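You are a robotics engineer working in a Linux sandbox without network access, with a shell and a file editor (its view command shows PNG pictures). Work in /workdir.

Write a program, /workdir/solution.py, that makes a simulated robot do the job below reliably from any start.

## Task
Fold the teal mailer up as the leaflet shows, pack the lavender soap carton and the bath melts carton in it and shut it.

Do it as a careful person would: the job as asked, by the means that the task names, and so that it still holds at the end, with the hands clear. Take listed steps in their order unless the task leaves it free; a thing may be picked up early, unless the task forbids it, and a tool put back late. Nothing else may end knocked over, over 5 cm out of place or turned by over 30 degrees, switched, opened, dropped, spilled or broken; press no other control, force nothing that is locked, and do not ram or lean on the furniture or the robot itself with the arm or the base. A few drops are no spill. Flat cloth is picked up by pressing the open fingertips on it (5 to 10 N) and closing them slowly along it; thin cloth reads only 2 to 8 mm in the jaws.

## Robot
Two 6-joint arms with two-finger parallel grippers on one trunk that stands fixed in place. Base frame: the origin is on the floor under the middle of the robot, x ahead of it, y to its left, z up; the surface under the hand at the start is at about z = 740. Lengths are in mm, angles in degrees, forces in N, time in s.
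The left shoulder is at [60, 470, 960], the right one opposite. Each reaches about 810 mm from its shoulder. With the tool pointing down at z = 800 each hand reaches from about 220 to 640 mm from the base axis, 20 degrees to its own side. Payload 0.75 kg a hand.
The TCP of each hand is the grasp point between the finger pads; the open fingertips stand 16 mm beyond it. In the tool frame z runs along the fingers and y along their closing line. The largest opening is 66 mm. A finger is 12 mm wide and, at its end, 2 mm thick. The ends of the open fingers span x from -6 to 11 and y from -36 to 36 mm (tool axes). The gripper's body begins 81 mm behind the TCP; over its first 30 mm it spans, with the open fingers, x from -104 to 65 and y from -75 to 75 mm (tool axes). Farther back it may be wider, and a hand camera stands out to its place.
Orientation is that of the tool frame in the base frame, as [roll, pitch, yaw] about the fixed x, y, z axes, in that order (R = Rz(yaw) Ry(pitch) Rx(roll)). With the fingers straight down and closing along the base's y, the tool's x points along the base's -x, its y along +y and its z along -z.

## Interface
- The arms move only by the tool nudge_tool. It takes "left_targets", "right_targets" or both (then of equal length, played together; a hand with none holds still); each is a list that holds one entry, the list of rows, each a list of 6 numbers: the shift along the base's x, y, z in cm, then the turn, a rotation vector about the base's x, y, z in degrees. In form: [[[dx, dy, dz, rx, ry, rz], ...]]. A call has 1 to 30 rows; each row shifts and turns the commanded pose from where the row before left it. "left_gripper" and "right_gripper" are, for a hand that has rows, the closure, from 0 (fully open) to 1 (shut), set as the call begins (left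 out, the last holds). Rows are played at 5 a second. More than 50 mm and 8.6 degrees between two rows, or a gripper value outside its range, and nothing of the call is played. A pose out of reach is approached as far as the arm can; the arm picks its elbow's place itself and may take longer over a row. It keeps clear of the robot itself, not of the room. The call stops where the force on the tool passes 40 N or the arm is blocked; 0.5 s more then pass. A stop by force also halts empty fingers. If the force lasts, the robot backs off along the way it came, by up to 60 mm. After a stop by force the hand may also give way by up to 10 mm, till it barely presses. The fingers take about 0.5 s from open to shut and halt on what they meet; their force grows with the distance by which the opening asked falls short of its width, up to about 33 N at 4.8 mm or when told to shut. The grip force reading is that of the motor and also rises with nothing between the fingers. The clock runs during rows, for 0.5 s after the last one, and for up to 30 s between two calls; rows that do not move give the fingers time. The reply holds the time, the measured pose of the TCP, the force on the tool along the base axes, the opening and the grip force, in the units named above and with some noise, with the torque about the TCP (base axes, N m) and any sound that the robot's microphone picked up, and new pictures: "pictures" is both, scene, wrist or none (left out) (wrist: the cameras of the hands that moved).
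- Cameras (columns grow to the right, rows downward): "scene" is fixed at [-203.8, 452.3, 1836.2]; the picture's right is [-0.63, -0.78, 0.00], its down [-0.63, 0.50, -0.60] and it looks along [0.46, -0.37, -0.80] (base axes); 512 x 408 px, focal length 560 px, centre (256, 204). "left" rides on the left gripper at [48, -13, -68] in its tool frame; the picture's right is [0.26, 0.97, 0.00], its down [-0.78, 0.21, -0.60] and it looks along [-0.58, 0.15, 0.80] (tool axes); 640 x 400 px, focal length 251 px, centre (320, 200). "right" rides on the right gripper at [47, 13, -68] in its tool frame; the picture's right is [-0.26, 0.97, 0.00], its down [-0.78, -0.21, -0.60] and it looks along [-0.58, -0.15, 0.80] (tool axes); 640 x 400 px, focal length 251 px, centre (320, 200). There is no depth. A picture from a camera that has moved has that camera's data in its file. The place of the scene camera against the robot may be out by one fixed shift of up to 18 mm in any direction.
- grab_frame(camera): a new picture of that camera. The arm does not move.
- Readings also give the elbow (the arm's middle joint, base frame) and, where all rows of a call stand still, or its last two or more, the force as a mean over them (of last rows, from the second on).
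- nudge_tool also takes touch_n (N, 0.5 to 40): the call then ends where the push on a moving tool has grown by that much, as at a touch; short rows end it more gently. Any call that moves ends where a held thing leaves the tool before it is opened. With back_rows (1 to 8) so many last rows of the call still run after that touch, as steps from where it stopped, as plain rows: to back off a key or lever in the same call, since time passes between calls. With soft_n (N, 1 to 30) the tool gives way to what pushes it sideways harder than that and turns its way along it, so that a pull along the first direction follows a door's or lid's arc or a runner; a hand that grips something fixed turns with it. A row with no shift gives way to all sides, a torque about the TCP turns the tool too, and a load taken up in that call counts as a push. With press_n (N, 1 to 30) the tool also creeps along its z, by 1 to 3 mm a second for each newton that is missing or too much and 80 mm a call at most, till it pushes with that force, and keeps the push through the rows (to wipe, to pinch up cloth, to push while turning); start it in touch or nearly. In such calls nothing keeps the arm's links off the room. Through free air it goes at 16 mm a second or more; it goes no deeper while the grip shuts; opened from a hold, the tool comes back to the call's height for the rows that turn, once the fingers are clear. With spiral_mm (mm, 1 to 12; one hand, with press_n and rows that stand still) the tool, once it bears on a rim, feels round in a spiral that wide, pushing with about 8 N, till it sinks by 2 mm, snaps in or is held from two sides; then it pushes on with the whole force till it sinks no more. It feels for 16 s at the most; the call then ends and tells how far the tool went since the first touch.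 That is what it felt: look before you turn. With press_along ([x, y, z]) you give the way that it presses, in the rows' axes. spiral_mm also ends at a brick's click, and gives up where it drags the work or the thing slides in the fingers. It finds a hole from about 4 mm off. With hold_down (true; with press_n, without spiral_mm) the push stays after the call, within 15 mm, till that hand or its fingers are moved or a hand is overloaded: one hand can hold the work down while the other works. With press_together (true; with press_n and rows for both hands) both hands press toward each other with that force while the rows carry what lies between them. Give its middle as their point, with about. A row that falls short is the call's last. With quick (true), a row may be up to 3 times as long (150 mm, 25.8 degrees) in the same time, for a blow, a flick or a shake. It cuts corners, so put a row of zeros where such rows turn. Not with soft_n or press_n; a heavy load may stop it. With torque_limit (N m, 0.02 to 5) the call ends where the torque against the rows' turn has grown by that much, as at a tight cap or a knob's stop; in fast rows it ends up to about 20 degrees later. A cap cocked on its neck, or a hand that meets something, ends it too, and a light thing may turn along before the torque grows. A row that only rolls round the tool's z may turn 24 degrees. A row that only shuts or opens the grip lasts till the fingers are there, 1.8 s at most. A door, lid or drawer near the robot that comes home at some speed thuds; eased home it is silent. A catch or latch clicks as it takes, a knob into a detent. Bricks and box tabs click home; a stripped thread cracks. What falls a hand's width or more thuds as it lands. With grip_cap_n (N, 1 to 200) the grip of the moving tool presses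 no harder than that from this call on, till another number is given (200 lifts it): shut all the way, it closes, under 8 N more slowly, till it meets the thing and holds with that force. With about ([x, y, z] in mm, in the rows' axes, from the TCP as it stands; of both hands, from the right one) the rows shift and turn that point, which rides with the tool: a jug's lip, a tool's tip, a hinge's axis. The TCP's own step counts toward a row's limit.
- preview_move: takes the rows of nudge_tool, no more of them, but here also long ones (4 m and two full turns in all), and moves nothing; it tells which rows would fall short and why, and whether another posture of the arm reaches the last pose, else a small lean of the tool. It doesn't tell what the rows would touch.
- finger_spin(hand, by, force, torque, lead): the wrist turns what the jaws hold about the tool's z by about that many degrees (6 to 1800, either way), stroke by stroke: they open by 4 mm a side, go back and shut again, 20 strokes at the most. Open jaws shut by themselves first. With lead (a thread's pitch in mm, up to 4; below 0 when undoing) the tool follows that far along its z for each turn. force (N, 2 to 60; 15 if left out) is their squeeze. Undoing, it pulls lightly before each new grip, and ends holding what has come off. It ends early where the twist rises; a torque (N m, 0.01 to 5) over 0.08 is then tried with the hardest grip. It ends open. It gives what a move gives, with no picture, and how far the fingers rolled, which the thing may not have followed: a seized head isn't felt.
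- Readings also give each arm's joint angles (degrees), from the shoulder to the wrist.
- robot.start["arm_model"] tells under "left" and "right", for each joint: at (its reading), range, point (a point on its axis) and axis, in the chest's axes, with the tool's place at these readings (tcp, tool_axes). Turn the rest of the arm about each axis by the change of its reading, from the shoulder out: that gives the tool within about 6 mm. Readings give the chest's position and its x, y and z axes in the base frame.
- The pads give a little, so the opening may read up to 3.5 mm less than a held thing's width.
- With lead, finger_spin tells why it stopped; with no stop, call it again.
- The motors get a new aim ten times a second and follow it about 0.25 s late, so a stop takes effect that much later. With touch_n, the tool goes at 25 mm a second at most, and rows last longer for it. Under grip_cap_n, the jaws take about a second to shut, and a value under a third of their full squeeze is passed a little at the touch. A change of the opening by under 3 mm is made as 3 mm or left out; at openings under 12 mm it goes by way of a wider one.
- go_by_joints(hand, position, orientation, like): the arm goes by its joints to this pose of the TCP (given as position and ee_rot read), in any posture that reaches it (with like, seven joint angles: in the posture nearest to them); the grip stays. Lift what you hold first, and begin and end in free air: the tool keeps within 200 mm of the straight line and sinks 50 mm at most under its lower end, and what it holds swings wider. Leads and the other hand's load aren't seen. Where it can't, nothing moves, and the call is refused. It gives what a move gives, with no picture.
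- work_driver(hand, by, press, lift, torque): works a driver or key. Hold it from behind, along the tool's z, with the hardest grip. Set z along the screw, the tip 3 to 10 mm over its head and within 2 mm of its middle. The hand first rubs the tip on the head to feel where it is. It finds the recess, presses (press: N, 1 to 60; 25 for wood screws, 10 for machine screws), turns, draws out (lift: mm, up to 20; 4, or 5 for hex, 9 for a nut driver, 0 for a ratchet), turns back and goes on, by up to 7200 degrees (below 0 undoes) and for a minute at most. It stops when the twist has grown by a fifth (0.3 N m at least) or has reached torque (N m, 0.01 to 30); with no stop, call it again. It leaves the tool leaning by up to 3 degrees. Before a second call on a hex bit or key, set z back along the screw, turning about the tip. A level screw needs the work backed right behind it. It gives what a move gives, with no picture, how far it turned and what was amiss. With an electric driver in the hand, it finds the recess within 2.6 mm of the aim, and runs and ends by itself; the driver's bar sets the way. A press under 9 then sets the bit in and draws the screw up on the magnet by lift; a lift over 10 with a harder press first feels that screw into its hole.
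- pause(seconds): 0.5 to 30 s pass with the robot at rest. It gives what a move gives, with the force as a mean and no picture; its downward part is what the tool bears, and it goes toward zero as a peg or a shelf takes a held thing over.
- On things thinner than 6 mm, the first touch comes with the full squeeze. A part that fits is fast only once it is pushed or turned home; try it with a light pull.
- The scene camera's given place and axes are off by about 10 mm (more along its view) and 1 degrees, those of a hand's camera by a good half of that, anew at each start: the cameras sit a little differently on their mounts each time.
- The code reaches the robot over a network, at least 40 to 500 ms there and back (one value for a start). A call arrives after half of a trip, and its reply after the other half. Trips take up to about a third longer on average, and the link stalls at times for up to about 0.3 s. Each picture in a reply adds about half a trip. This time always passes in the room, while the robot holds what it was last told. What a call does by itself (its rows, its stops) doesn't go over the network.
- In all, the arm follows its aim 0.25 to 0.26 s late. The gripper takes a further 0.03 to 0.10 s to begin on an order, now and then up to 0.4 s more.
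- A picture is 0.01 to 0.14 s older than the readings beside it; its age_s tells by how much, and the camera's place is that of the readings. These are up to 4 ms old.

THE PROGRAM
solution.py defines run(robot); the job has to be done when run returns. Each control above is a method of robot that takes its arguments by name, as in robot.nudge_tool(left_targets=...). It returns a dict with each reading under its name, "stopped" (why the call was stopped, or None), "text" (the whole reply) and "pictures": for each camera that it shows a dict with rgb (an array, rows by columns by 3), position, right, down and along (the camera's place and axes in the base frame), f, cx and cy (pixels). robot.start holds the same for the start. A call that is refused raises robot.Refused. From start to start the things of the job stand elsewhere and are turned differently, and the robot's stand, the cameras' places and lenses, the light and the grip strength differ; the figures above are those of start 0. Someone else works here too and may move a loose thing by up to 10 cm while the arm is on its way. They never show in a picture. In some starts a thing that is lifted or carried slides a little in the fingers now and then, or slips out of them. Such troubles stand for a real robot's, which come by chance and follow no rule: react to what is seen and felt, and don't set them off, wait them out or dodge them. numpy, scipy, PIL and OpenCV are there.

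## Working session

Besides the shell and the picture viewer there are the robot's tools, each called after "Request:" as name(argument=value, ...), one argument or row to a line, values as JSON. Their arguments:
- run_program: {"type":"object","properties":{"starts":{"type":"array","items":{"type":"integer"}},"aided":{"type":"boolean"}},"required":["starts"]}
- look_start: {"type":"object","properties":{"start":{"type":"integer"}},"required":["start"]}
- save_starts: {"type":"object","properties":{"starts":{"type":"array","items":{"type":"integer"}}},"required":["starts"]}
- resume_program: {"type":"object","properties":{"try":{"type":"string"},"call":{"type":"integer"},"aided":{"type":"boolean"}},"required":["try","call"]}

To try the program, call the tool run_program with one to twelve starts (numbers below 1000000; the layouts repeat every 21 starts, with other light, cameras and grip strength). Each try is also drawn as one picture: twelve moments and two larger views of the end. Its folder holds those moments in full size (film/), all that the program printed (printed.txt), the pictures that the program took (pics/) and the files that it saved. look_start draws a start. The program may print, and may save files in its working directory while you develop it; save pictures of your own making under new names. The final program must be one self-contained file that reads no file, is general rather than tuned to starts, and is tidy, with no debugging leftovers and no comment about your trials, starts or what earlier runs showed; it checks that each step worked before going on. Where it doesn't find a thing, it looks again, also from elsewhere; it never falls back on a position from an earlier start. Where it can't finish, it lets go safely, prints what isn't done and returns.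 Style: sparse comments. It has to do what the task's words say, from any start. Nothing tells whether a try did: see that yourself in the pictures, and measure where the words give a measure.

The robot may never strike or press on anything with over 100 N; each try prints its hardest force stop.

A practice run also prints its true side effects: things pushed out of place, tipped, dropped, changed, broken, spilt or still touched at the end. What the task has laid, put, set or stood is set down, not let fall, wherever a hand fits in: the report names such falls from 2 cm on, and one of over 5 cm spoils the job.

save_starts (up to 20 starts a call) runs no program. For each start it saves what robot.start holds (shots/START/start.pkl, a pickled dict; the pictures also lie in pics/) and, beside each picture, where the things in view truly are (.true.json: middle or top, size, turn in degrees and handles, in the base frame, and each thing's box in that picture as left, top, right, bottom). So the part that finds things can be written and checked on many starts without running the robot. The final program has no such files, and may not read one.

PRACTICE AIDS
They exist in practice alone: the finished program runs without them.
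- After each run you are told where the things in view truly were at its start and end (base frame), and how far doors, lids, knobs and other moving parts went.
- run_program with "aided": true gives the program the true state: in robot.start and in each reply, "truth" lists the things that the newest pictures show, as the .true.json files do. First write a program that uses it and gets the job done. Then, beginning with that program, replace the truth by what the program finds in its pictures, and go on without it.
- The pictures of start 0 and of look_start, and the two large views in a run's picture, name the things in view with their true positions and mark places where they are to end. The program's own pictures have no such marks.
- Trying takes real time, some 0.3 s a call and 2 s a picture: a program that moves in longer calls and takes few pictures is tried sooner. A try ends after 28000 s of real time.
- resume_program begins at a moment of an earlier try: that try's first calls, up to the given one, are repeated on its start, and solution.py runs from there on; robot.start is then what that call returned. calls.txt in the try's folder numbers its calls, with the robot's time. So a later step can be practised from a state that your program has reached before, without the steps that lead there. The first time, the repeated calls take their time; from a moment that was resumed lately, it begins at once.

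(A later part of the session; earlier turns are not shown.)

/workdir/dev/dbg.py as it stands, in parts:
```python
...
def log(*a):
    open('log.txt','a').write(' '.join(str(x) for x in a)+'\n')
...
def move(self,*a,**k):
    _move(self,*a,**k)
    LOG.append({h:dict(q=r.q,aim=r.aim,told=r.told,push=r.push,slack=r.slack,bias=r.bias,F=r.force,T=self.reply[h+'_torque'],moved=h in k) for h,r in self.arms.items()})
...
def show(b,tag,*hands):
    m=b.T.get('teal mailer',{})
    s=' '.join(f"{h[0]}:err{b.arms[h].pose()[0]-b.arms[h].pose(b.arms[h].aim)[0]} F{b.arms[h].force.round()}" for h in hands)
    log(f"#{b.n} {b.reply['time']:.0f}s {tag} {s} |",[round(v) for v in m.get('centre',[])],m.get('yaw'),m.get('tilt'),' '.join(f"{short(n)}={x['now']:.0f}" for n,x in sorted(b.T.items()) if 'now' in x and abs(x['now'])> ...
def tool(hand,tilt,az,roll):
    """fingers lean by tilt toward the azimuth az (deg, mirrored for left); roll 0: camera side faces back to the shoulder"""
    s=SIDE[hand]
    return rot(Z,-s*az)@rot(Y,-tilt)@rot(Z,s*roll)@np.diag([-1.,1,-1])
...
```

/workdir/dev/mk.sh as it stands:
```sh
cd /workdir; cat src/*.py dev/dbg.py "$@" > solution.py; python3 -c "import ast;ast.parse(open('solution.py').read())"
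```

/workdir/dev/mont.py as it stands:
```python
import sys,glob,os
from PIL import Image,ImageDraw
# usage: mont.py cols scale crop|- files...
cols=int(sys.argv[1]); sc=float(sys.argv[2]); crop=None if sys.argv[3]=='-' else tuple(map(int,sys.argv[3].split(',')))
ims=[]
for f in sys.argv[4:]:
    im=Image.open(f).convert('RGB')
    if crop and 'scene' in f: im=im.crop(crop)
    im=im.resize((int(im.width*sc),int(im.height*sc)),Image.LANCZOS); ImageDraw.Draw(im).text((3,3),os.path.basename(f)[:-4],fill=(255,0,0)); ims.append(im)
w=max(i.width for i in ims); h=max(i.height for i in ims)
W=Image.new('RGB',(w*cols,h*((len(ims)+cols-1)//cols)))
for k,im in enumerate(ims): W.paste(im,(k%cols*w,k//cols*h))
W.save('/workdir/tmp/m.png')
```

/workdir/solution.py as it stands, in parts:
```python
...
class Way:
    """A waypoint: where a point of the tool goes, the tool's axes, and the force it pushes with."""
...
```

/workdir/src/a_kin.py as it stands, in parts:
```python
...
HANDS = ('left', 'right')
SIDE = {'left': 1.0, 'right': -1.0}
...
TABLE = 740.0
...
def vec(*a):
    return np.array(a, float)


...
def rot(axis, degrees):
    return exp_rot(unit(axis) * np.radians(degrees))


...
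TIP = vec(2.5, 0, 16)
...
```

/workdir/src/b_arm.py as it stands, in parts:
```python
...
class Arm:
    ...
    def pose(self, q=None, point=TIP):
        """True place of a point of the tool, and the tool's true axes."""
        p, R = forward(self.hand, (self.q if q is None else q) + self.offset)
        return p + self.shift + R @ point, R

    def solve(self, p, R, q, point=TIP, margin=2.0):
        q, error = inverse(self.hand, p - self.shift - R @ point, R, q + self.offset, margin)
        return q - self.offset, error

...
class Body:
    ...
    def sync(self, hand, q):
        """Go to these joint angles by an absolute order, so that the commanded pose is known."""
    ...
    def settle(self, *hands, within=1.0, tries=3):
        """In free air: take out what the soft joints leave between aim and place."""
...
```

```bash
cd /workdir; sed -i 's/^TIP = .*/TIP = vec(4, 0, 16)/' src/a_kin.py; cat >> dev/dbg.py <<'E'
CAL15={'left':([-0.3,-0.1,0.1,1.4,-1.2,-0.2],[-2.8,1.5,-0.7]),'right':([0.9,-0.1,0,-2.9,-0.7,2.1],[-2.9,2.7,-0.3])}
def peek(b,*cams):
    for c in cams: r=b.robot.grab_frame(camera=c); b.n+=1; b.T.update({x['name'].replace('teal mailer ',''):x for x in r.get('truth',[])})
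def truth_frame(b):
    m=b.T['teal mailer']; c=vec(m['centre'][0],m['centre'][1],TABLE); R=rot(Z,m['yaw'])
    return (lambda u,v,w=0:c+R@vec(u,v,w)),R
E
cat > dev/e6.py <<'E'
def main(robot):
    b=Body(robot)
    for h in HANDS:
        a=b.arms[h]; a.offset,a.shift=map(np.array,CAL15[h])
        b.sync(h,a.solve(vec(340,250*SIDE[h],900),tool(h,10,60,0),vec(40,10,100,0,60,0))[0])
    peek(b,'scene'); P,Rb=truth_frame(b); U,V=Rb[:,0],Rb[:,1]
    RR=tool('right',35,84,90); RL=tool('left',25,70,0)
    low=vec(4,16,16); low[1]*=-np.sign(RR[2,1])
    b.move(left=Way(P(-50,0,30),RL),right=Way(P(245,0,25),RR,point=low),grip={'left':0,'right':30},step=25); b.settle(*HANDS)
    b.move(left=[Way(P(-50,0,3)),Way(push=(0,0,-10))],right=[Way(P(245,0,0),point=low),Way(push=(0,0,-1),point=low)],step=5); show(b,'down',*HANDS)
    peek(b,'right')
    b.move(right=[Way(P(226,0,0),push=(0,0,-1),point=low),Way(push=-3*U-Z,point=low)],step=4); show(b,'in','right'); peek(b,'right')
    for a in (2,4,7,10,15):
        r=np.radians(a); b.move(right=Way(P(93+132*np.cos(r),0,132*np.sin(r)),push=-3*U,point=low),step=3); show(b,f'up{a}','right')
    peek(b,'right','scene')
    def arc(a,rad): r=np.radians(a); return P(93+rad*np.cos(r),0,rad*np.sin(r))
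    b.move(right=Way(arc(15,110),point=low),step=4); show(b,'under','right'); peek(b,'right')
    b.move(right=Way(arc(30,90),point=low),step=4); show(b,'30','right')
    b.move(right=Way(arc(40,55),point=low),step=4,grip={'right':66}); show(b,'40','right');  peek(b,'right','scene')
E
sh dev/mk.sh dev/e6.py
cat > dev/last.sh <<'E'
cd /workdir; d=$(ls -d runs/* | tail -1); echo $d; cat $d/log.txt | tail -${1:-60}
E
```

```text
(no output)
```

Request:
run_program(
  starts=[15],
  aided=true,
)

```text
start 15: the program ran to its end; ended at 15 s after 10 calls; force stops 1, the hardest at 46 N; side effects: gift box is still touched; picture: runs/010_start15/film.png
truly, at the start (base frame, mm): teal mailer middle [348.0, 19.0, 741.0], turned -96.0 degrees; lavender soap carton middle [535.0, 204.0, 749.0], turned 55.0 degrees; teal mailer inside top [352.0, 19.0, 743.0], turned -96.0 degrees; bath melts carton middle [442.0, -269.0, 749.0], turned -25.0 degrees; teal mailer right inner wall middle [327.0, -174.0, 741.0], turned to 0.0 degrees (shut 90.0, open 0.0); teal mailer right wall top middle [330.0, -140.0, 741.0], turned to 0.0 degrees (shut 90.0, open 0.0); teal mailer right outer wall middle [334.0, -105.0, 741.0], turned to -0.0 degrees (shut 90.0, open 0.0); teal mailer right front ear middle [249.0, -86.0, 741.0], turned to -0.0 degrees (shut 90.0, open 0.0); teal mailer right back ear middle [422.0, -105.0, 741.0], turned to 0.0 degrees (shut 90.0, open 0.0); teal mailer front wall middle [261.0, 29.0, 741.0], turned to 0.0 degrees (shut 90.0, open 0.0); teal mailer right lid wing middle [510.0, -105.0, 741.0], turned to 0.0 degrees (shut 90.0, open 0.0); teal mailer back wall middle [436.0, 9.0, 741.0], turned to -0.0 degrees (shut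 90.0, open 0.0); teal mailer lid middle [521.0, 0.0, 741.0], turned to -0.0 degrees (shut 90.0, open 0.0); teal mailer left front ear middle [275.0, 143.0, 741.0], turned to -0.0 degrees (shut 90.0, open 0.0); teal mailer left outer wall middle [362.0, 143.0, 741.0], turned to -0.0 degrees (shut 90.0, open 0.0)
truly, at the end (base frame, mm): teal mailer middle [348.0, 18.0, 741.0], turned -96.0 degrees; lavender soap carton middle [535.0, 204.0, 749.0], turned 55.0 degrees; teal mailer inside top [352.0, 17.0, 743.0], turned -96.0 degrees; bath melts carton middle [442.0, -269.0, 749.0], turned -25.0 degrees; teal mailer right inner wall middle [327.0, -175.0, 741.0], turned to -0.0 degrees (shut 90.0, open 0.0); teal mailer left outer wall middle [362.0, 142.0, 742.0], turned to 0.0 degrees (shut 90.0, open 0.0); teal mailer right wall top middle [331.0, -141.0, 741.0], turned to 0.0 degrees (shut 90.0, open 0.0); teal mailer front wall middle [261.0, 27.0, 742.0], turned to 0.0 degrees (shut 90.0, open 0.0); teal mailer back wall middle [436.0, 8.0, 742.0], turned to -0.0 degrees (shut 90.0, open 0.0); teal mailer left front ear middle [275.0, 141.0, 742.0], turned to 0.0 degrees (shut 90.0, open 0.0); teal mailer left wall top middle [366.0, 177.0, 742.0], turned to -0.0 degrees (shut 90.0, open 0.0); teal mailer left back ear middle [447.0, 122.0, 742.0], turned to 0.0 degrees (shut 90.0, open 0.0); teal mailer right outer wall middle [335.0, -107.0, 741.0], turned to -0.0 degrees (shut 90.0, open 0.0); teal mailer left inner wall middle [370.0, 211.0, 742.0], turned to -0.0 degrees (shut 90.0, open 0.0); teal mailer right back ear middle [422.0, -106.0, 742.0], turned to 0.0 degrees (shut 90.0, open 0.0); teal mailer right front ear middle [250.0, -87.0, 742.0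], turned to 0.0 degrees (shut 90.0, open 0.0)
truly, parts that move: teal mailer right inner wall turns from 90 (shut) to 0 (open) degrees: 0 at the start, 0 to 0 on the way, -0 at the end; teal mailer right wall top turns from 90 (shut) to 0 (open) degrees: 0 at the start, 0 to 0 on the way, 0 at the end; teal mailer right outer wall turns from 90 (shut) to 0 (open) degrees: -0 at the start, -0 to -0 on the way, -0 at the end; teal mailer right front ear turns from 90 (shut) to 0 (open) degrees: -0 at the start, -0 to -0 on the way, 0 at the end; teal mailer right back ear turns from 90 (shut) to 0 (open) degrees: 0 at the start, 0 to 0 on the way, 0 at the end; teal mailer front wall turns from 90 (shut) to 0 (open) degrees: 0 at the start, 0 to 0 on the way, 0 at the end; teal mailer right lid wing turns from 90 (shut) to 0 (open) degrees: 0 at the start, 0 to 0 on the way, 0 at the end; teal mailer back wall turns from 90 (shut) to 0 (open) degrees: -0 at the start, -0 to -0 on the way, -0 at the end
```

```bash
cd /workdir; sh dev/last.sh; d=$(ls -d runs/* | tail -1); python3 dev/mont.py 3 0.8 - $(ls $d/pics/*.png | tail -7 | head -6)
```

```text
runs/010_start15
#8 13s down l:err[ 1.5 -0.8  1.5] F[ 0.  2. 10.] r:err[1.6 0.9 1.8] F[-6. -7. 12.] | [348, 18, 741] -96.0 0 
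   ! 10 stops so far: 1, the hardest at 46 N / stopped in row 6 (right hand): the force on the tool passed its limit at 46 N (the readings are from after the stop); the commanded pose is now the measured one
all last):
  File "solution.py", line 294, in run
    try: main(robot)
         ~~~~^^^^^^^
  File "solution.py", line 314, in main
    b.move(right=[Way(P(226,0,0),push=(0,0,-1),point=low),Way(push=-3*U-Z,point=low)],step=4); show(b,'in','right'); peek(b,'right')
    ~~~~~~^^^^^^^^^^^^^^^^^^^^^^^^^^^^^^^^^^^^^^^^^^^^^^^^^^^^^^^^^^^^^^^^^^^^^^^^^^^^^^^^^^^
  File "solution.py", line 281, in move
    _move(self,*a,**k)
    ~~~~~^^^^^^^^^^^^^
  File "solution.py", line 244, in move
    raise Failed(reply['stopped'])
<run_path>.Failed: stopped in row 6 (right hand): the force on the tool passed its limit at 46 N (the readings are from after the stop); the commanded pose is now the measured one
```

View /workdir/tmp/m.png

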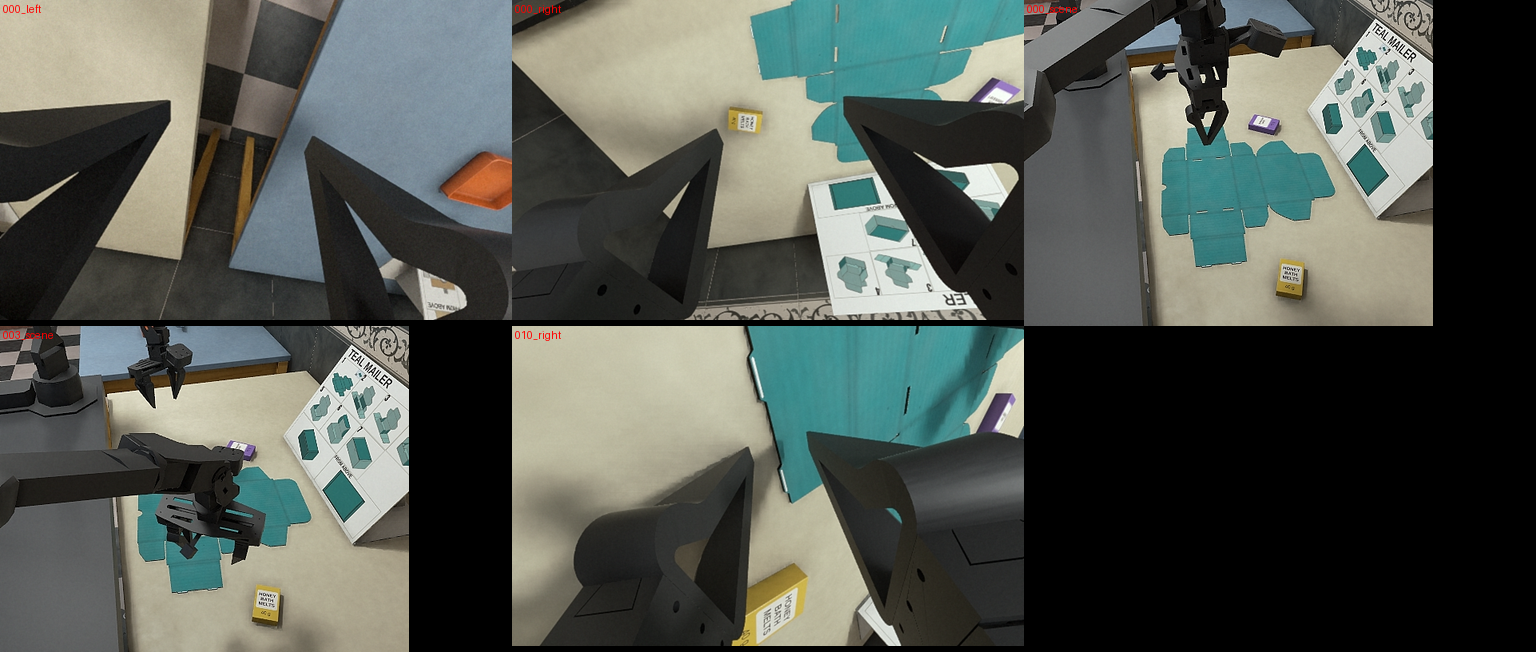

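```bash
cd /workdir; cat > dev/e6.py <<'E'
def touch(b,h,p,point=TIP,f=5):
    a=b.arms[h]
    b.move(**{h:Way(p+2.5*Z,point=point)},step=6); b.settle(h,within=.8)
    b.move(**{h:Way(push=-f*Z,point=point)})
    z=a.pose(point=point)[0]; log('touch',z-p,a.force)
    a.aim=a.q.copy()
    return z
def main(robot):
    b=Body(robot)
    for h in HANDS:
        a=b.arms[h]; a.offset,a.shift=map(np.array,CAL15[h])
        b.sync(h,a.solve(vec(340,250*SIDE[h],900),tool(h,10,60,0),vec(40,10,100,0,60,0))[0])
    peek(b,'scene'); P,Rb=truth_frame(b); U,V=Rb[:,0],Rb[:,1]
    RR=tool('right',25,84,90); RL=tool('left',25,70,0)
    low=vec(4,16,16); low[1]*=-np.sign(RR[2,1])
    b.move(left=Way(P(-50,0,30),RL),right=Way(P(232,0,25),RR,point=low),grip={'left':0,'right':30},step=25); b.settle(*HANDS)
    touch(b,'left',P(-50,0,3),f=8); b.move(left=Way(push=-12*Z))
    P,Rb=truth_frame(b)
    z0=touch(b,'right',P(232,0,0),low)[2]-TABLE; show(b,'down',*HANDS); a=b.arms['right']
    def at(): return (a.pose(point=low)[0]-P(0,0,z0))@Rb
    for u in(231,229,227,225,223,221):
        b.move(right=Way(P(u,0,z0+.6),point=low)); show(b,f'in {u} {at()}','right')
    peek(b,'right')
    for ang in (1,2,4,7,10,15):
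        r=np.radians(ang); b.move(right=Way(P(93+128*np.cos(r),0,z0+128*np.sin(r)),point=low),step=3); show(b,f'up{ang} {at()}','right')
    peek(b,'right','scene')
    def arc(a,rad): r=np.radians(a); return P(93+rad*np.cos(r),0,rad*np.sin(r))
    b.move(right=Way(arc(15,110),point=low),step=4); show(b,'under','right'); peek(b,'right')
    b.move(right=Way(arc(30,90),point=low),step=4); show(b,'30','right')
    b.move(right=Way(arc(40,55),point=low),step=4,grip={'right':66}); show(b,'40','right');  peek(b,'right','scene')
E
sh dev/mk.sh dev/e6.py
```

```text
(no output)
```

Request:
run_program(
  starts=[15],
  aided=true,
)

```text
start 15: the program ran to its end; ended at 41 s after 39 calls; force stops 0; side effects: gift box is still touched; picture: runs/011_start15/film.png
truly, at the start (base frame, mm): teal mailer middle [348.0, 19.0, 741.0], turned -96.0 degrees; lavender soap carton middle [535.0, 204.0, 749.0], turned 55.0 degrees; teal mailer inside top [352.0, 19.0, 743.0], turned -96.0 degrees; bath melts carton middle [442.0, -269.0, 749.0], turned -25.0 degrees; teal mailer right inner wall middle [327.0, -174.0, 741.0], turned to 0.0 degrees (shut 90.0, open 0.0); teal mailer right wall top middle [330.0, -140.0, 741.0], turned to 0.0 degrees (shut 90.0, open 0.0); teal mailer right outer wall middle [334.0, -105.0, 741.0], turned to -0.0 degrees (shut 90.0, open 0.0); teal mailer right front ear middle [249.0, -86.0, 741.0], turned to -0.0 degrees (shut 90.0, open 0.0); teal mailer right back ear middle [422.0, -105.0, 741.0], turned to 0.0 degrees (shut 90.0, open 0.0); teal mailer front wall middle [261.0, 29.0, 741.0], turned to 0.0 degrees (shut 90.0, open 0.0); teal mailer right lid wing middle [510.0, -105.0, 741.0], turned to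 0.0 degrees (shut 90.0, open 0.0); teal mailer back wall middle [436.0, 9.0, 741.0], turned to -0.0 degrees (shut 90.0, open 0.0); teal mailer lid middle [521.0, 0.0, 741.0], turned to -0.0 degrees (shut 90.0, open 0.0); teal mailer left front ear middle [275.0, 143.0, 741.0], turned to -0.0 degrees (shut 90.0, open 0.0); teal mailer left outer wall middle [362.0, 143.0, 741.0], turned to -0.0 degrees (shut 90.0, open 0.0)
truly, at the end (base frame, mm): teal mailer middle [348.0, 21.0, 741.0], turned -97.0 degrees; lavender soap carton middle [535.0, 204.0, 749.0], turned 55.0 degrees; teal mailer inside top [352.0, 21.0, 743.0], turned -97.0 degrees; bath melts carton middle [442.0, -269.0, 749.0], turned -25.0 degrees; teal mailer right outer wall middle [333.0, -103.0, 742.0], turned to 0.0 degrees (shut 90.0, open 0.0); teal mailer right wall top middle [329.0, -138.0, 742.0], turned to -0.0 degrees (shut 90.0, open 0.0); teal mailer left outer wall middle [362.0, 145.0, 742.0], turned to 0.0 degrees (shut 90.0, open 0.0); teal mailer right inner wall middle [326.0, -172.0, 742.0], turned to -0.0 degrees (shut 90.0, open 0.0); teal mailer right back ear middle [421.0, -103.0, 742.0], turned to 0.0 degrees (shut 90.0, open 0.0); teal mailer front wall middle [260.0, 31.0, 742.0], turned to 0.0 degrees (shut 90.0, open 0.0); teal mailer back wall middle [435.0, 11.0, 741.0], turned to -0.0 degrees (shut 90.0, open 0.0); teal mailer right front ear middle [248.0, -83.0, 742.0], turned to 0.0 degrees (shut 90.0, open 0.0); teal mailer left wall top middle [366.0, 180.0, 742.0], turned to -0.0 degrees (shut 90.0, open 0.0); teal mailer left back ear middle [447.0, 126.0, 742.0], turned to 0.0 degrees (shut 90.0, open 0.0); teal mailer left inner wall middle [370.0,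 214.0, 742.0], turned to -0.0 degrees (shut 90.0, open 0.0); teal mailer right lid wing middle [509.0, -103.0, 742.0], turned to 0.0 degrees (shut 90.0, open 0.0)
truly, parts that move: teal mailer right inner wall turns from 90 (shut) to 0 (open) degrees: 0 at the start, 0 to 0 on the way, -0 at the end; teal mailer right wall top turns from 90 (shut) to 0 (open) degrees: 0 at the start, 0 to 0 on the way, -0 at the end; teal mailer right outer wall turns from 90 (shut) to 0 (open) degrees: -0 at the start, -0 to -0 on the way, 0 at the end; teal mailer right front ear turns from 90 (shut) to 0 (open) degrees: -0 at the start, -0 to -0 on the way, 0 at the end; teal mailer right back ear turns from 90 (shut) to 0 (open) degrees: 0 at the start, 0 to 0 on the way, 0 at the end; teal mailer front wall turns from 90 (shut) to 0 (open) degrees: 0 at the start, 0 to 0 on the way, 0 at the end; teal mailer right lid wing turns from 90 (shut) to 0 (open) degrees: 0 at the start, 0 to 0 on the way, 0 at the end; teal mailer back wall turns from 90 (shut) to 0 (open) degrees: -0 at the start, -0 to -0 on the way, -0 at the end
```

```bash
cd /workdir; sh dev/last.sh; d=$(ls -d runs/* | tail -1); python3 dev/mont.py 3 0.8 - $(ls $d/pics/*.png | tail -6 | head -6)
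```

```text
runs/011_start15
touch [0.2 2.  1.6] [ 1.9 -3.3  4.4]
touch [2.  1.2 3.3] [ 0.3  0.4 -0.3]
#18 22s down l:err[-0.6  0.7 -0.1] F[ 1. -2.  8.] r:err[0. 0. 0.] F[ 0.  0. -0.] | [348, 21, 741] -97.0 0 
#19 23s in 231 [231.4   0.6   0.7] r:err[ 0.6 -0.5  0.1] F[ 3.  1. -2.] | [348, 21, 741] -97.0 0 
#20 24s in 229 [228.5   1.4   1.8] r:err[1.6 0.3 1.2] F[-0. -2.  0.] | [348, 21, 741] -97.0 0 
#21 25s in 227 [226.5   1.7   1.4] r:err[1.9 0.2 0.8] F[-2. -2.  0.] | [348, 21, 741] -97.0 0 
#22 25s in 225 [225.2   1.7   0.8] r:err[ 1.7 -0.4  0.1] F[-0. -2.  1.] | [348, 21, 741] -97.0 0 
#23 26s in 223 [225.    1.7   0.7] r:err[ 1.6 -2.2  0. ] F[-3. -4.  2.] | [348, 21, 741] -97.0 0 
#24 27s in 221 [220.6   1.6   2.2] r:err[1.8 0.2 1.6] F[-2. -1.  1.] | [348, 21, 741] -97.0 0 
#26 28s up1 [220.3   1.5   3.2] r:err[1.7 0.4 0.9] F[ 1.  0. -2.] | [348, 21, 741] -97.0 0 
#27 29s up2 [219.7   2.1   5.9] r:err[2.4 1.  1.5] F[ 0.  0. -2.] | [348, 21, 741] -97.0 0 
#28 30s up4 [219.3   1.4   9.4] r:err[1.6 1.1 0.5] F[ 0. -1. -2.] | [348, 21, 741] -97.0 0 
#29 31s up7 [219.2   1.5  16.5] r:err[1.6 0.6 0.9] F[-1.  0. -2.] | [348, 21, 741] -97.0 0 
#30 32s up10 [219.    1.7  22.2] r:err[ 1.8 -0.2  0. ] F[ 0. -1. -2.] | [348, 21, 741] -97.0 0 
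#31 34s up15 [216.1   0.9  33.3] r:err[1.  0.4 0.2] F[ 1. -1. -2.] | [348, 21, 741] -97.0 0 
#34 36s under r:err[ 1.3 -0.3  0.4] F[-2. -2.  1.] | [348, 21, 741] -97.0 0 
#36 38s 30 r:err[ 1.  -0.4 -0.4] F[-0. -2. -1.] | [348, 21, 741] -97.0 0 
#37 41s 40 r:err[1.7 0.1 1.1] F[-2. -1.  0.] | [348, 21, 741] -97.0 0 
```

View /workdir/tmp/m.png

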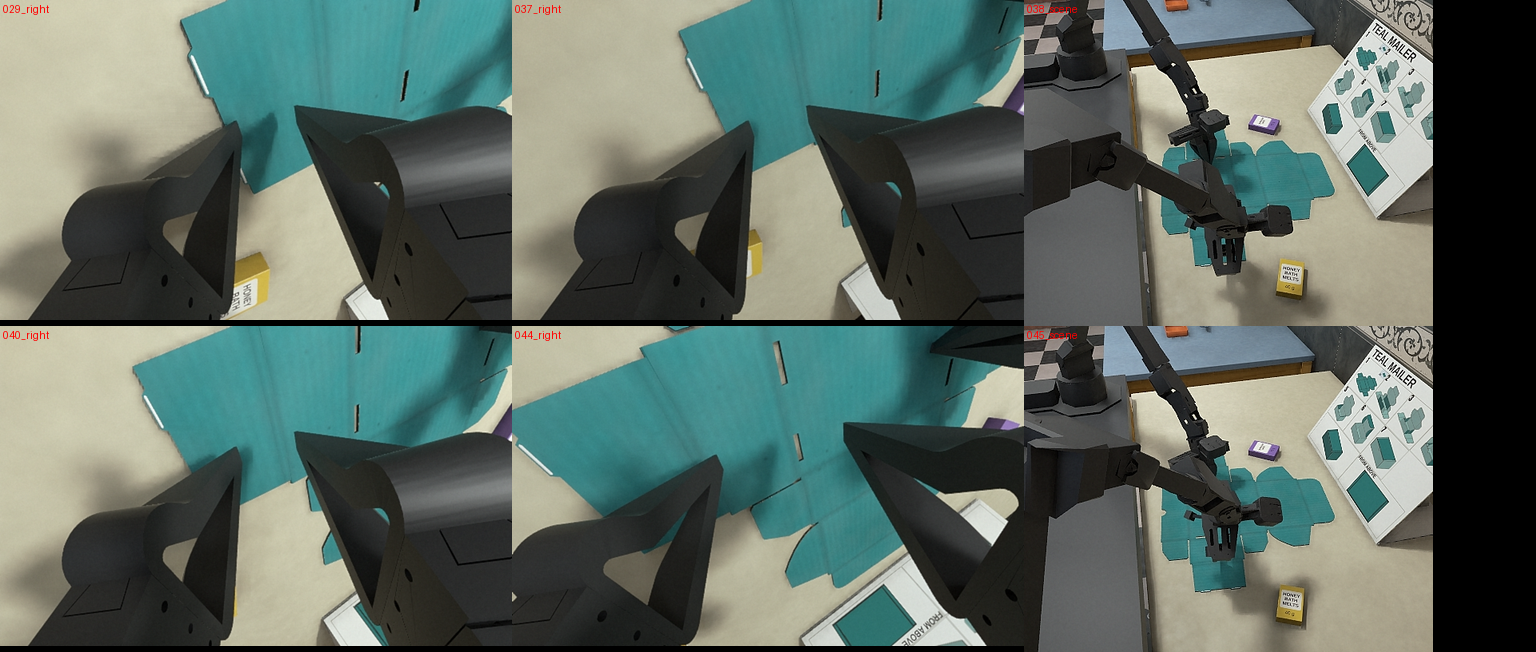

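```bash
cd /workdir; ls; ls dev src runs; cat src/a_kin.py src/b_arm.py
```

```text
dev
pics
runs
shots
solution.py
src
start0
tmp
dev:
dbg.py
e2.py
e3.py
e4.py
e5.py
e6.py
flatfit.py
kin.py
last.sh
lib0.py
load.py
mk.sh
mont.py

runs:
003_start3
004_start3
005_start3
006_start15
006_start3
007_start15
008_start15
009_start15
009_start3
010_start15
011_start15

src:
a_kin.py
b_arm.py
import cv2
import numpy as np
from scipy.ndimage import map_coordinates
from scipy.spatial.transform import Rotation

HANDS = ('left', 'right')
SIDE = {'left': 1.0, 'right': -1.0}
X, Y, Z = np.eye(3)
TABLE = 740.0


class Failed(Exception):
    """A step cannot be done."""


def vec(*a):
    return np.array(a, float)


def unit(v):
    return np.asarray(v, float) / np.linalg.norm(v)


def exp_rot(w):
    a = np.sqrt(w[0] ** 2 + w[1] ** 2 + w[2] ** 2)
    if a < 1e-12:
        return np.eye(3)
    k = np.array([[0, -w[2], w[1]], [w[2], 0, -w[0]], [-w[1], w[0], 0]]) / a
    return np.eye(3) + np.sin(a) * k + (1 - np.cos(a)) * k @ k


def log_rot(R):
    w = vec(R[2, 1] - R[1, 2], R[0, 2] - R[2, 0], R[1, 0] - R[0, 1]) / 2
    s, c = np.sqrt(w @ w), (np.trace(R) - 1) / 2
    if c < -0.9:
        return Rotation.from_matrix(R).as_rotvec()
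    return w * np.arctan2(s, c) / s if s > 1e-12 else w


def rot(axis, degrees):
    return exp_rot(unit(axis) * np.radians(degrees))


def cross(a, b):
    return a[..., [1, 2, 0]] * b[..., [2, 0, 1]] - a[..., [2, 0, 1]] * b[..., [1, 2, 0]]


def wrap(degrees):
    return (degrees + 180) % 360 - 180


# ---------------------------------------------------------------- arm model

Q_LOW = vec(-175, -104, 2, -175, -105, -175)
Q_HIGH = vec(175, 70, 178, 175, 126, 175)
LINKS = np.array([[0, 0, 48.05], [59.55, 0, 300], [200, 0, 0], [100, 0, 0], [104.74, 0, 0], [95, 0, 0]])
FLANGE = np.array([[0, 0, 1], [0, 1, 0], [-1, 0, 0.0]])
MASSES = ((1, 0.8, (20, 0, 220)), (2, 0.79, (105, 0, 0)), (3, 0.32, (51, 0, 0)),
          (4, 0.41, (47, 0, 10)), (5, 0.75, (15, 0, 10)))
TIP = vec(4, 0, 16)


def chain(hand, q):
    """TCP, tool axes, and each joint's point, axis and link frame."""
    s = SIDE[hand]
    p, R = vec(60, 470 * s, 911.95), np.eye(3)
    points, axes, frames = [], [], []
    for k, sign, a, link in zip((2, 1, 1, 0, 1, 0), (-s, 1, 1, -s, 1, -s), np.radians(q - vec(0, 0, 90, 0, 0, 0)), LINKS):
        points.append(p)
        axes.append(R[:, k] * sign)
        i, j, M = (k + 1) % 3, (k + 2) % 3, np.eye(3)
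        M[i, i] = M[j, j] = np.cos(a)
        M[j, i] = np.sin(sign * a)
        M[i, j] = -M[j, i]
        R = R @ M
        p = p + R @ link
        frames.append(R)
    return p, R @ FLANGE, np.array(points), np.array(axes), frames


def forward(hand, q):
    return chain(hand, q)[:2]


def jacobian(hand, q, point=(0, 0, 0)):
    p, R, points, axes, _ = chain(hand, q)
    return p, R, np.vstack([cross(axes, p + R @ point - points).T, axes.T])


def inverse(hand, p, R, q, margin=0.0, steps=40):
    """Joint angles nearest to q that give the pose, and the error left (mm)."""
    weight = vec(1, 1, 1, 150, 150, 150)
    for _ in range(steps):
        p0, R0, J = jacobian(hand, q)
        e = np.r_[p - p0, log_rot(R @ R0.T)] * weight
        if np.abs(e).max() < 0.02:
            break
        J = J * weight[:, None]
        d = np.degrees(np.linalg.solve(J.T @ J + 20 * np.eye(6), J.T @ e))
        q = np.clip(q + d * min(1, 20 / np.abs(d).max()), Q_LOW + margin, Q_HIGH - margin)
    return q, np.abs(e).max()


def weight_torque(hand, q):
    _, _, points, axes, frames = chain(hand, q)
    torque = np.zeros(6)
    for j, mass, centre in MASSES:
        lever = points[j] + frames[j] @ centre - points[:j + 1]
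        torque[:j + 1] += np.sum(axes[:j + 1] * cross(lever, -9.81e-3 * mass * Z), 1)
    return torque


# ---------------------------------------------------------------- motion

STIFFNESS = vec(1.38, 4.4, 5.1, 0.85, 1.3, 0.4)
SAG = vec(0, 0.11, 0.12, 0, 0.1, 0)
PLAY = vec(0.26, 0.15, 0.36, 0.11, 0.11, 0.28)
PLAY_LOADED = vec(0, 0.05, 0.03, 0, 0, 0)


class Arm:
    """One arm: its calibration, the pose that it is meant to have and the pose that it was told."""

    def __init__(self, hand):
        self.hand, self.side = hand, SIDE[hand]
        self.offset, self.shift, self.mount = np.zeros(6), np.zeros(3), np.zeros(6)
        self.bias, self.slack, self.push = np.zeros(6), np.zeros(6), np.zeros(3)
        self.q = self.aim = self.told = None
        self.point = TIP

    def read(self, reply):
        h = self.hand
        q = np.delete(np.array(reply[h + '_joint angles'], float), 2)
        p, R = np.array(reply[h + '_position']), Rotation.from_euler('xyz', reply[h + '_ee_rot'], degrees=True).as_matrix()
        self.q = q + np.clip(inverse(h, p, R, q, steps=2)[0] - q, -0.07, 0.07)
        self.read_pose = p, R
        self.force = np.array(reply.get(h + '_mean force', reply[h + '_force']))
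        self.width = reply[h + '_gripper_width']

    def pose(self, q=None, point=TIP):
        """True place of a point of the tool, and the tool's true axes."""
        p, R = forward(self.hand, (self.q if q is None else q) + self.offset)
        return p + self.shift + R @ point, R

    def solve(self, p, R, q, point=TIP, margin=2.0):
        q, error = inverse(self.hand, p - self.shift - R @ point, R, q + self.offset, margin)
        return q - self.offset, error

    def command(self, q, push):
        """The pose to ask for so that the joints come to q, pushing with that force."""
        load = weight_torque(self.hand, q)
        torque = jacobian(self.hand, q, self.point)[2][:3].T @ push / 1000
        q = q + self.bias - SAG * load + self.slack * (PLAY + PLAY_LOADED * np.abs(load - torque)) + torque / STIFFNESS
        return forward(self.hand, np.clip(q, Q_LOW + 0.5, Q_HIGH - 0.5))


class Way:
    """A waypoint: where a point of the tool goes, the tool's axes, and the force it pushes with."""

    def __init__(self, p=None, R=None, push=(0, 0, 0), point=TIP, q=None):
        self.p, self.R, self.push, self.point, self.q = p, R, np.array(push, float), np.array(point, float), q


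class Body:
    def __init__(self, robot):
        self.robot = robot
        self.arms = {h: Arm(h) for h in HANDS}
        self.pictures, self.heard = {}, []
        self.take(robot.start)
        for arm in self.arms.values():
            arm.aim, arm.told = arm.q, arm.read_pose

    def take(self, reply):
        self.reply = reply
        for arm in self.arms.values():
            arm.read(reply)
        return reply

    def sync(self, hand, q):
        """Go to these joint angles by an absolute order, so that the commanded pose is known."""
        arm = self.arms[hand]
        arm.slack, arm.push = np.sign(q - arm.q), np.zeros(3)
        p, R = arm.command(q, arm.push)
        self.take(self.robot.go_by_joints(hand=hand, position=p.tolist(), like=np.insert(q, 2, 0).tolist(),
                                          orientation=Rotation.from_matrix(R).as_euler('xyz', degrees=True).tolist()))
        arm.aim, arm.told = q, (p, R)

    def plan(self, paths, step, turn):
        """Joint angles and pushes, row by row, along each hand's waypoints."""
        rows = {h: [(self.arms[h].aim, self.arms[h].push)] for h in paths}
        for i in range(max(map(len, paths.values()))):
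            legs, n = {}, 1
            for h, path in paths.items():
                q0, push0 = rows[h][-1]
                way = path[i] if i < len(path) else Way(push=push0)
                p0, R0 = self.arms[h].pose(q0, way.point)
                p1, R1 = self.arms[h].pose(way.q, way.point) if way.q is not None else (way.p, way.R)
                d = np.zeros(3) if p1 is None else p1 - p0
                w = np.zeros(3) if R1 is None else log_rot(R1 @ R0.T)
                legs[h] = way, q0, push0, p0, R0, d, w
                n = max(n, np.linalg.norm(d) / step, np.degrees(np.linalg.norm(w)) / turn, np.linalg.norm(way.push - push0) / 3)
                if way.q is not None:
                    n = max(n, np.abs(way.q - q0).max() / turn, np.abs(way.q - q0)[:3].sum() * 9 / step)
            n = int(np.ceil(n - 1e-6))
            for h, (way, q0, push0, p0, R0, d, w) in legs.items():
                for t in np.arange(1, n + 1) / n:
                    last = rows[h][-1][0]
                    if way.q is not None:
                        q = q0 + (way.q - q0) * t
                    else:
                        q, error = self.arms[h].solve(p0 + d * t, exp_rot(w * t) @ R0, last, way.point)
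                        if error > 3 or q[4] < 6 or np.abs(q - last).max() > 25:
                            raise Failed(f'the {h} arm cannot reach {np.round(p0 + d * t)} ({error:.0f}, {q.round()})')
                    rows[h].append((q, push0 + (way.push - push0) * t))
        return rows

    def move(self, step=12, turn=5, grip=None, **paths):
        """Play the waypoints of one hand or both together."""
        paths = {h: p if isinstance(p, list) else [p] for h, p in paths.items()}
        plan, rows, states = self.plan(paths, step, turn), {h: [] for h in paths}, []
        told = {h: self.arms[h].told for h in paths}
        for k in range(1, len(next(iter(plan.values())))):
            legs, n = {}, 1
            for h in paths:
                arm, (q, push) = self.arms[h], plan[h][k]
                arm.point = paths[h][-1].point
                arm.slack = np.clip(arm.slack + (q - plan[h][k - 1][0]) / 0.12, -1, 1)
                p, R = arm.command(q, push)
                legs[h] = np.r_[(p - told[h][0]) / 10, np.degrees(log_rot(R @ told[h][1].T))]
                n = max(n, np.linalg.norm(legs[h][:3]) / 4.8, np.linalg.norm(legs[h][3:]) / 8.4)
                told[h] = p, R
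            n = int(np.ceil(n))
            for h in paths:
                rows[h] += [(legs[h] / n).tolist()] * n
            states += [k] * n
        for first in range(0, len(states), 30):
            order = {h + '_targets': [rows[h][first:first + 30]] for h in paths}
            order.update({h + '_gripper': float(np.clip(1 - w / 66, 0, 1)) for h, w in (grip or {}).items()})
            reply = self.take(self.robot.nudge_tool(**order))
            if reply['stopped']:
                for h in paths:
                    arm = self.arms[h]
                    arm.aim, arm.told, arm.push, arm.slack = arm.q, arm.read_pose, np.zeros(3), np.zeros(6)
                raise Failed(reply['stopped'])
        for h in paths:
            self.arms[h].told = told[h]
            self.arms[h].aim, self.arms[h].push = plan[h][-1]

    def settle(self, *hands, within=1.0, tries=3):
        """In free air: take out what the soft joints leave between aim and place."""
        for _ in range(tries):
            off = [h for h in hands if np.linalg.norm(self.arms[h].pose()[0] - self.arms[h].pose(self.arms[h].aim)[0]) > within]
            if not off:
                return
            for h in off:
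                arm = self.arms[h]
                error = arm.aim - arm.q
                turned = (error * arm.slack < 0) & (np.abs(error) > 0.08)
                arm.slack = np.where(turned, np.sign(error), arm.slack)
                arm.bias = np.clip(arm.bias + 0.8 * error, -2, 2)
            self.move(**{h: Way() for h in off})
```

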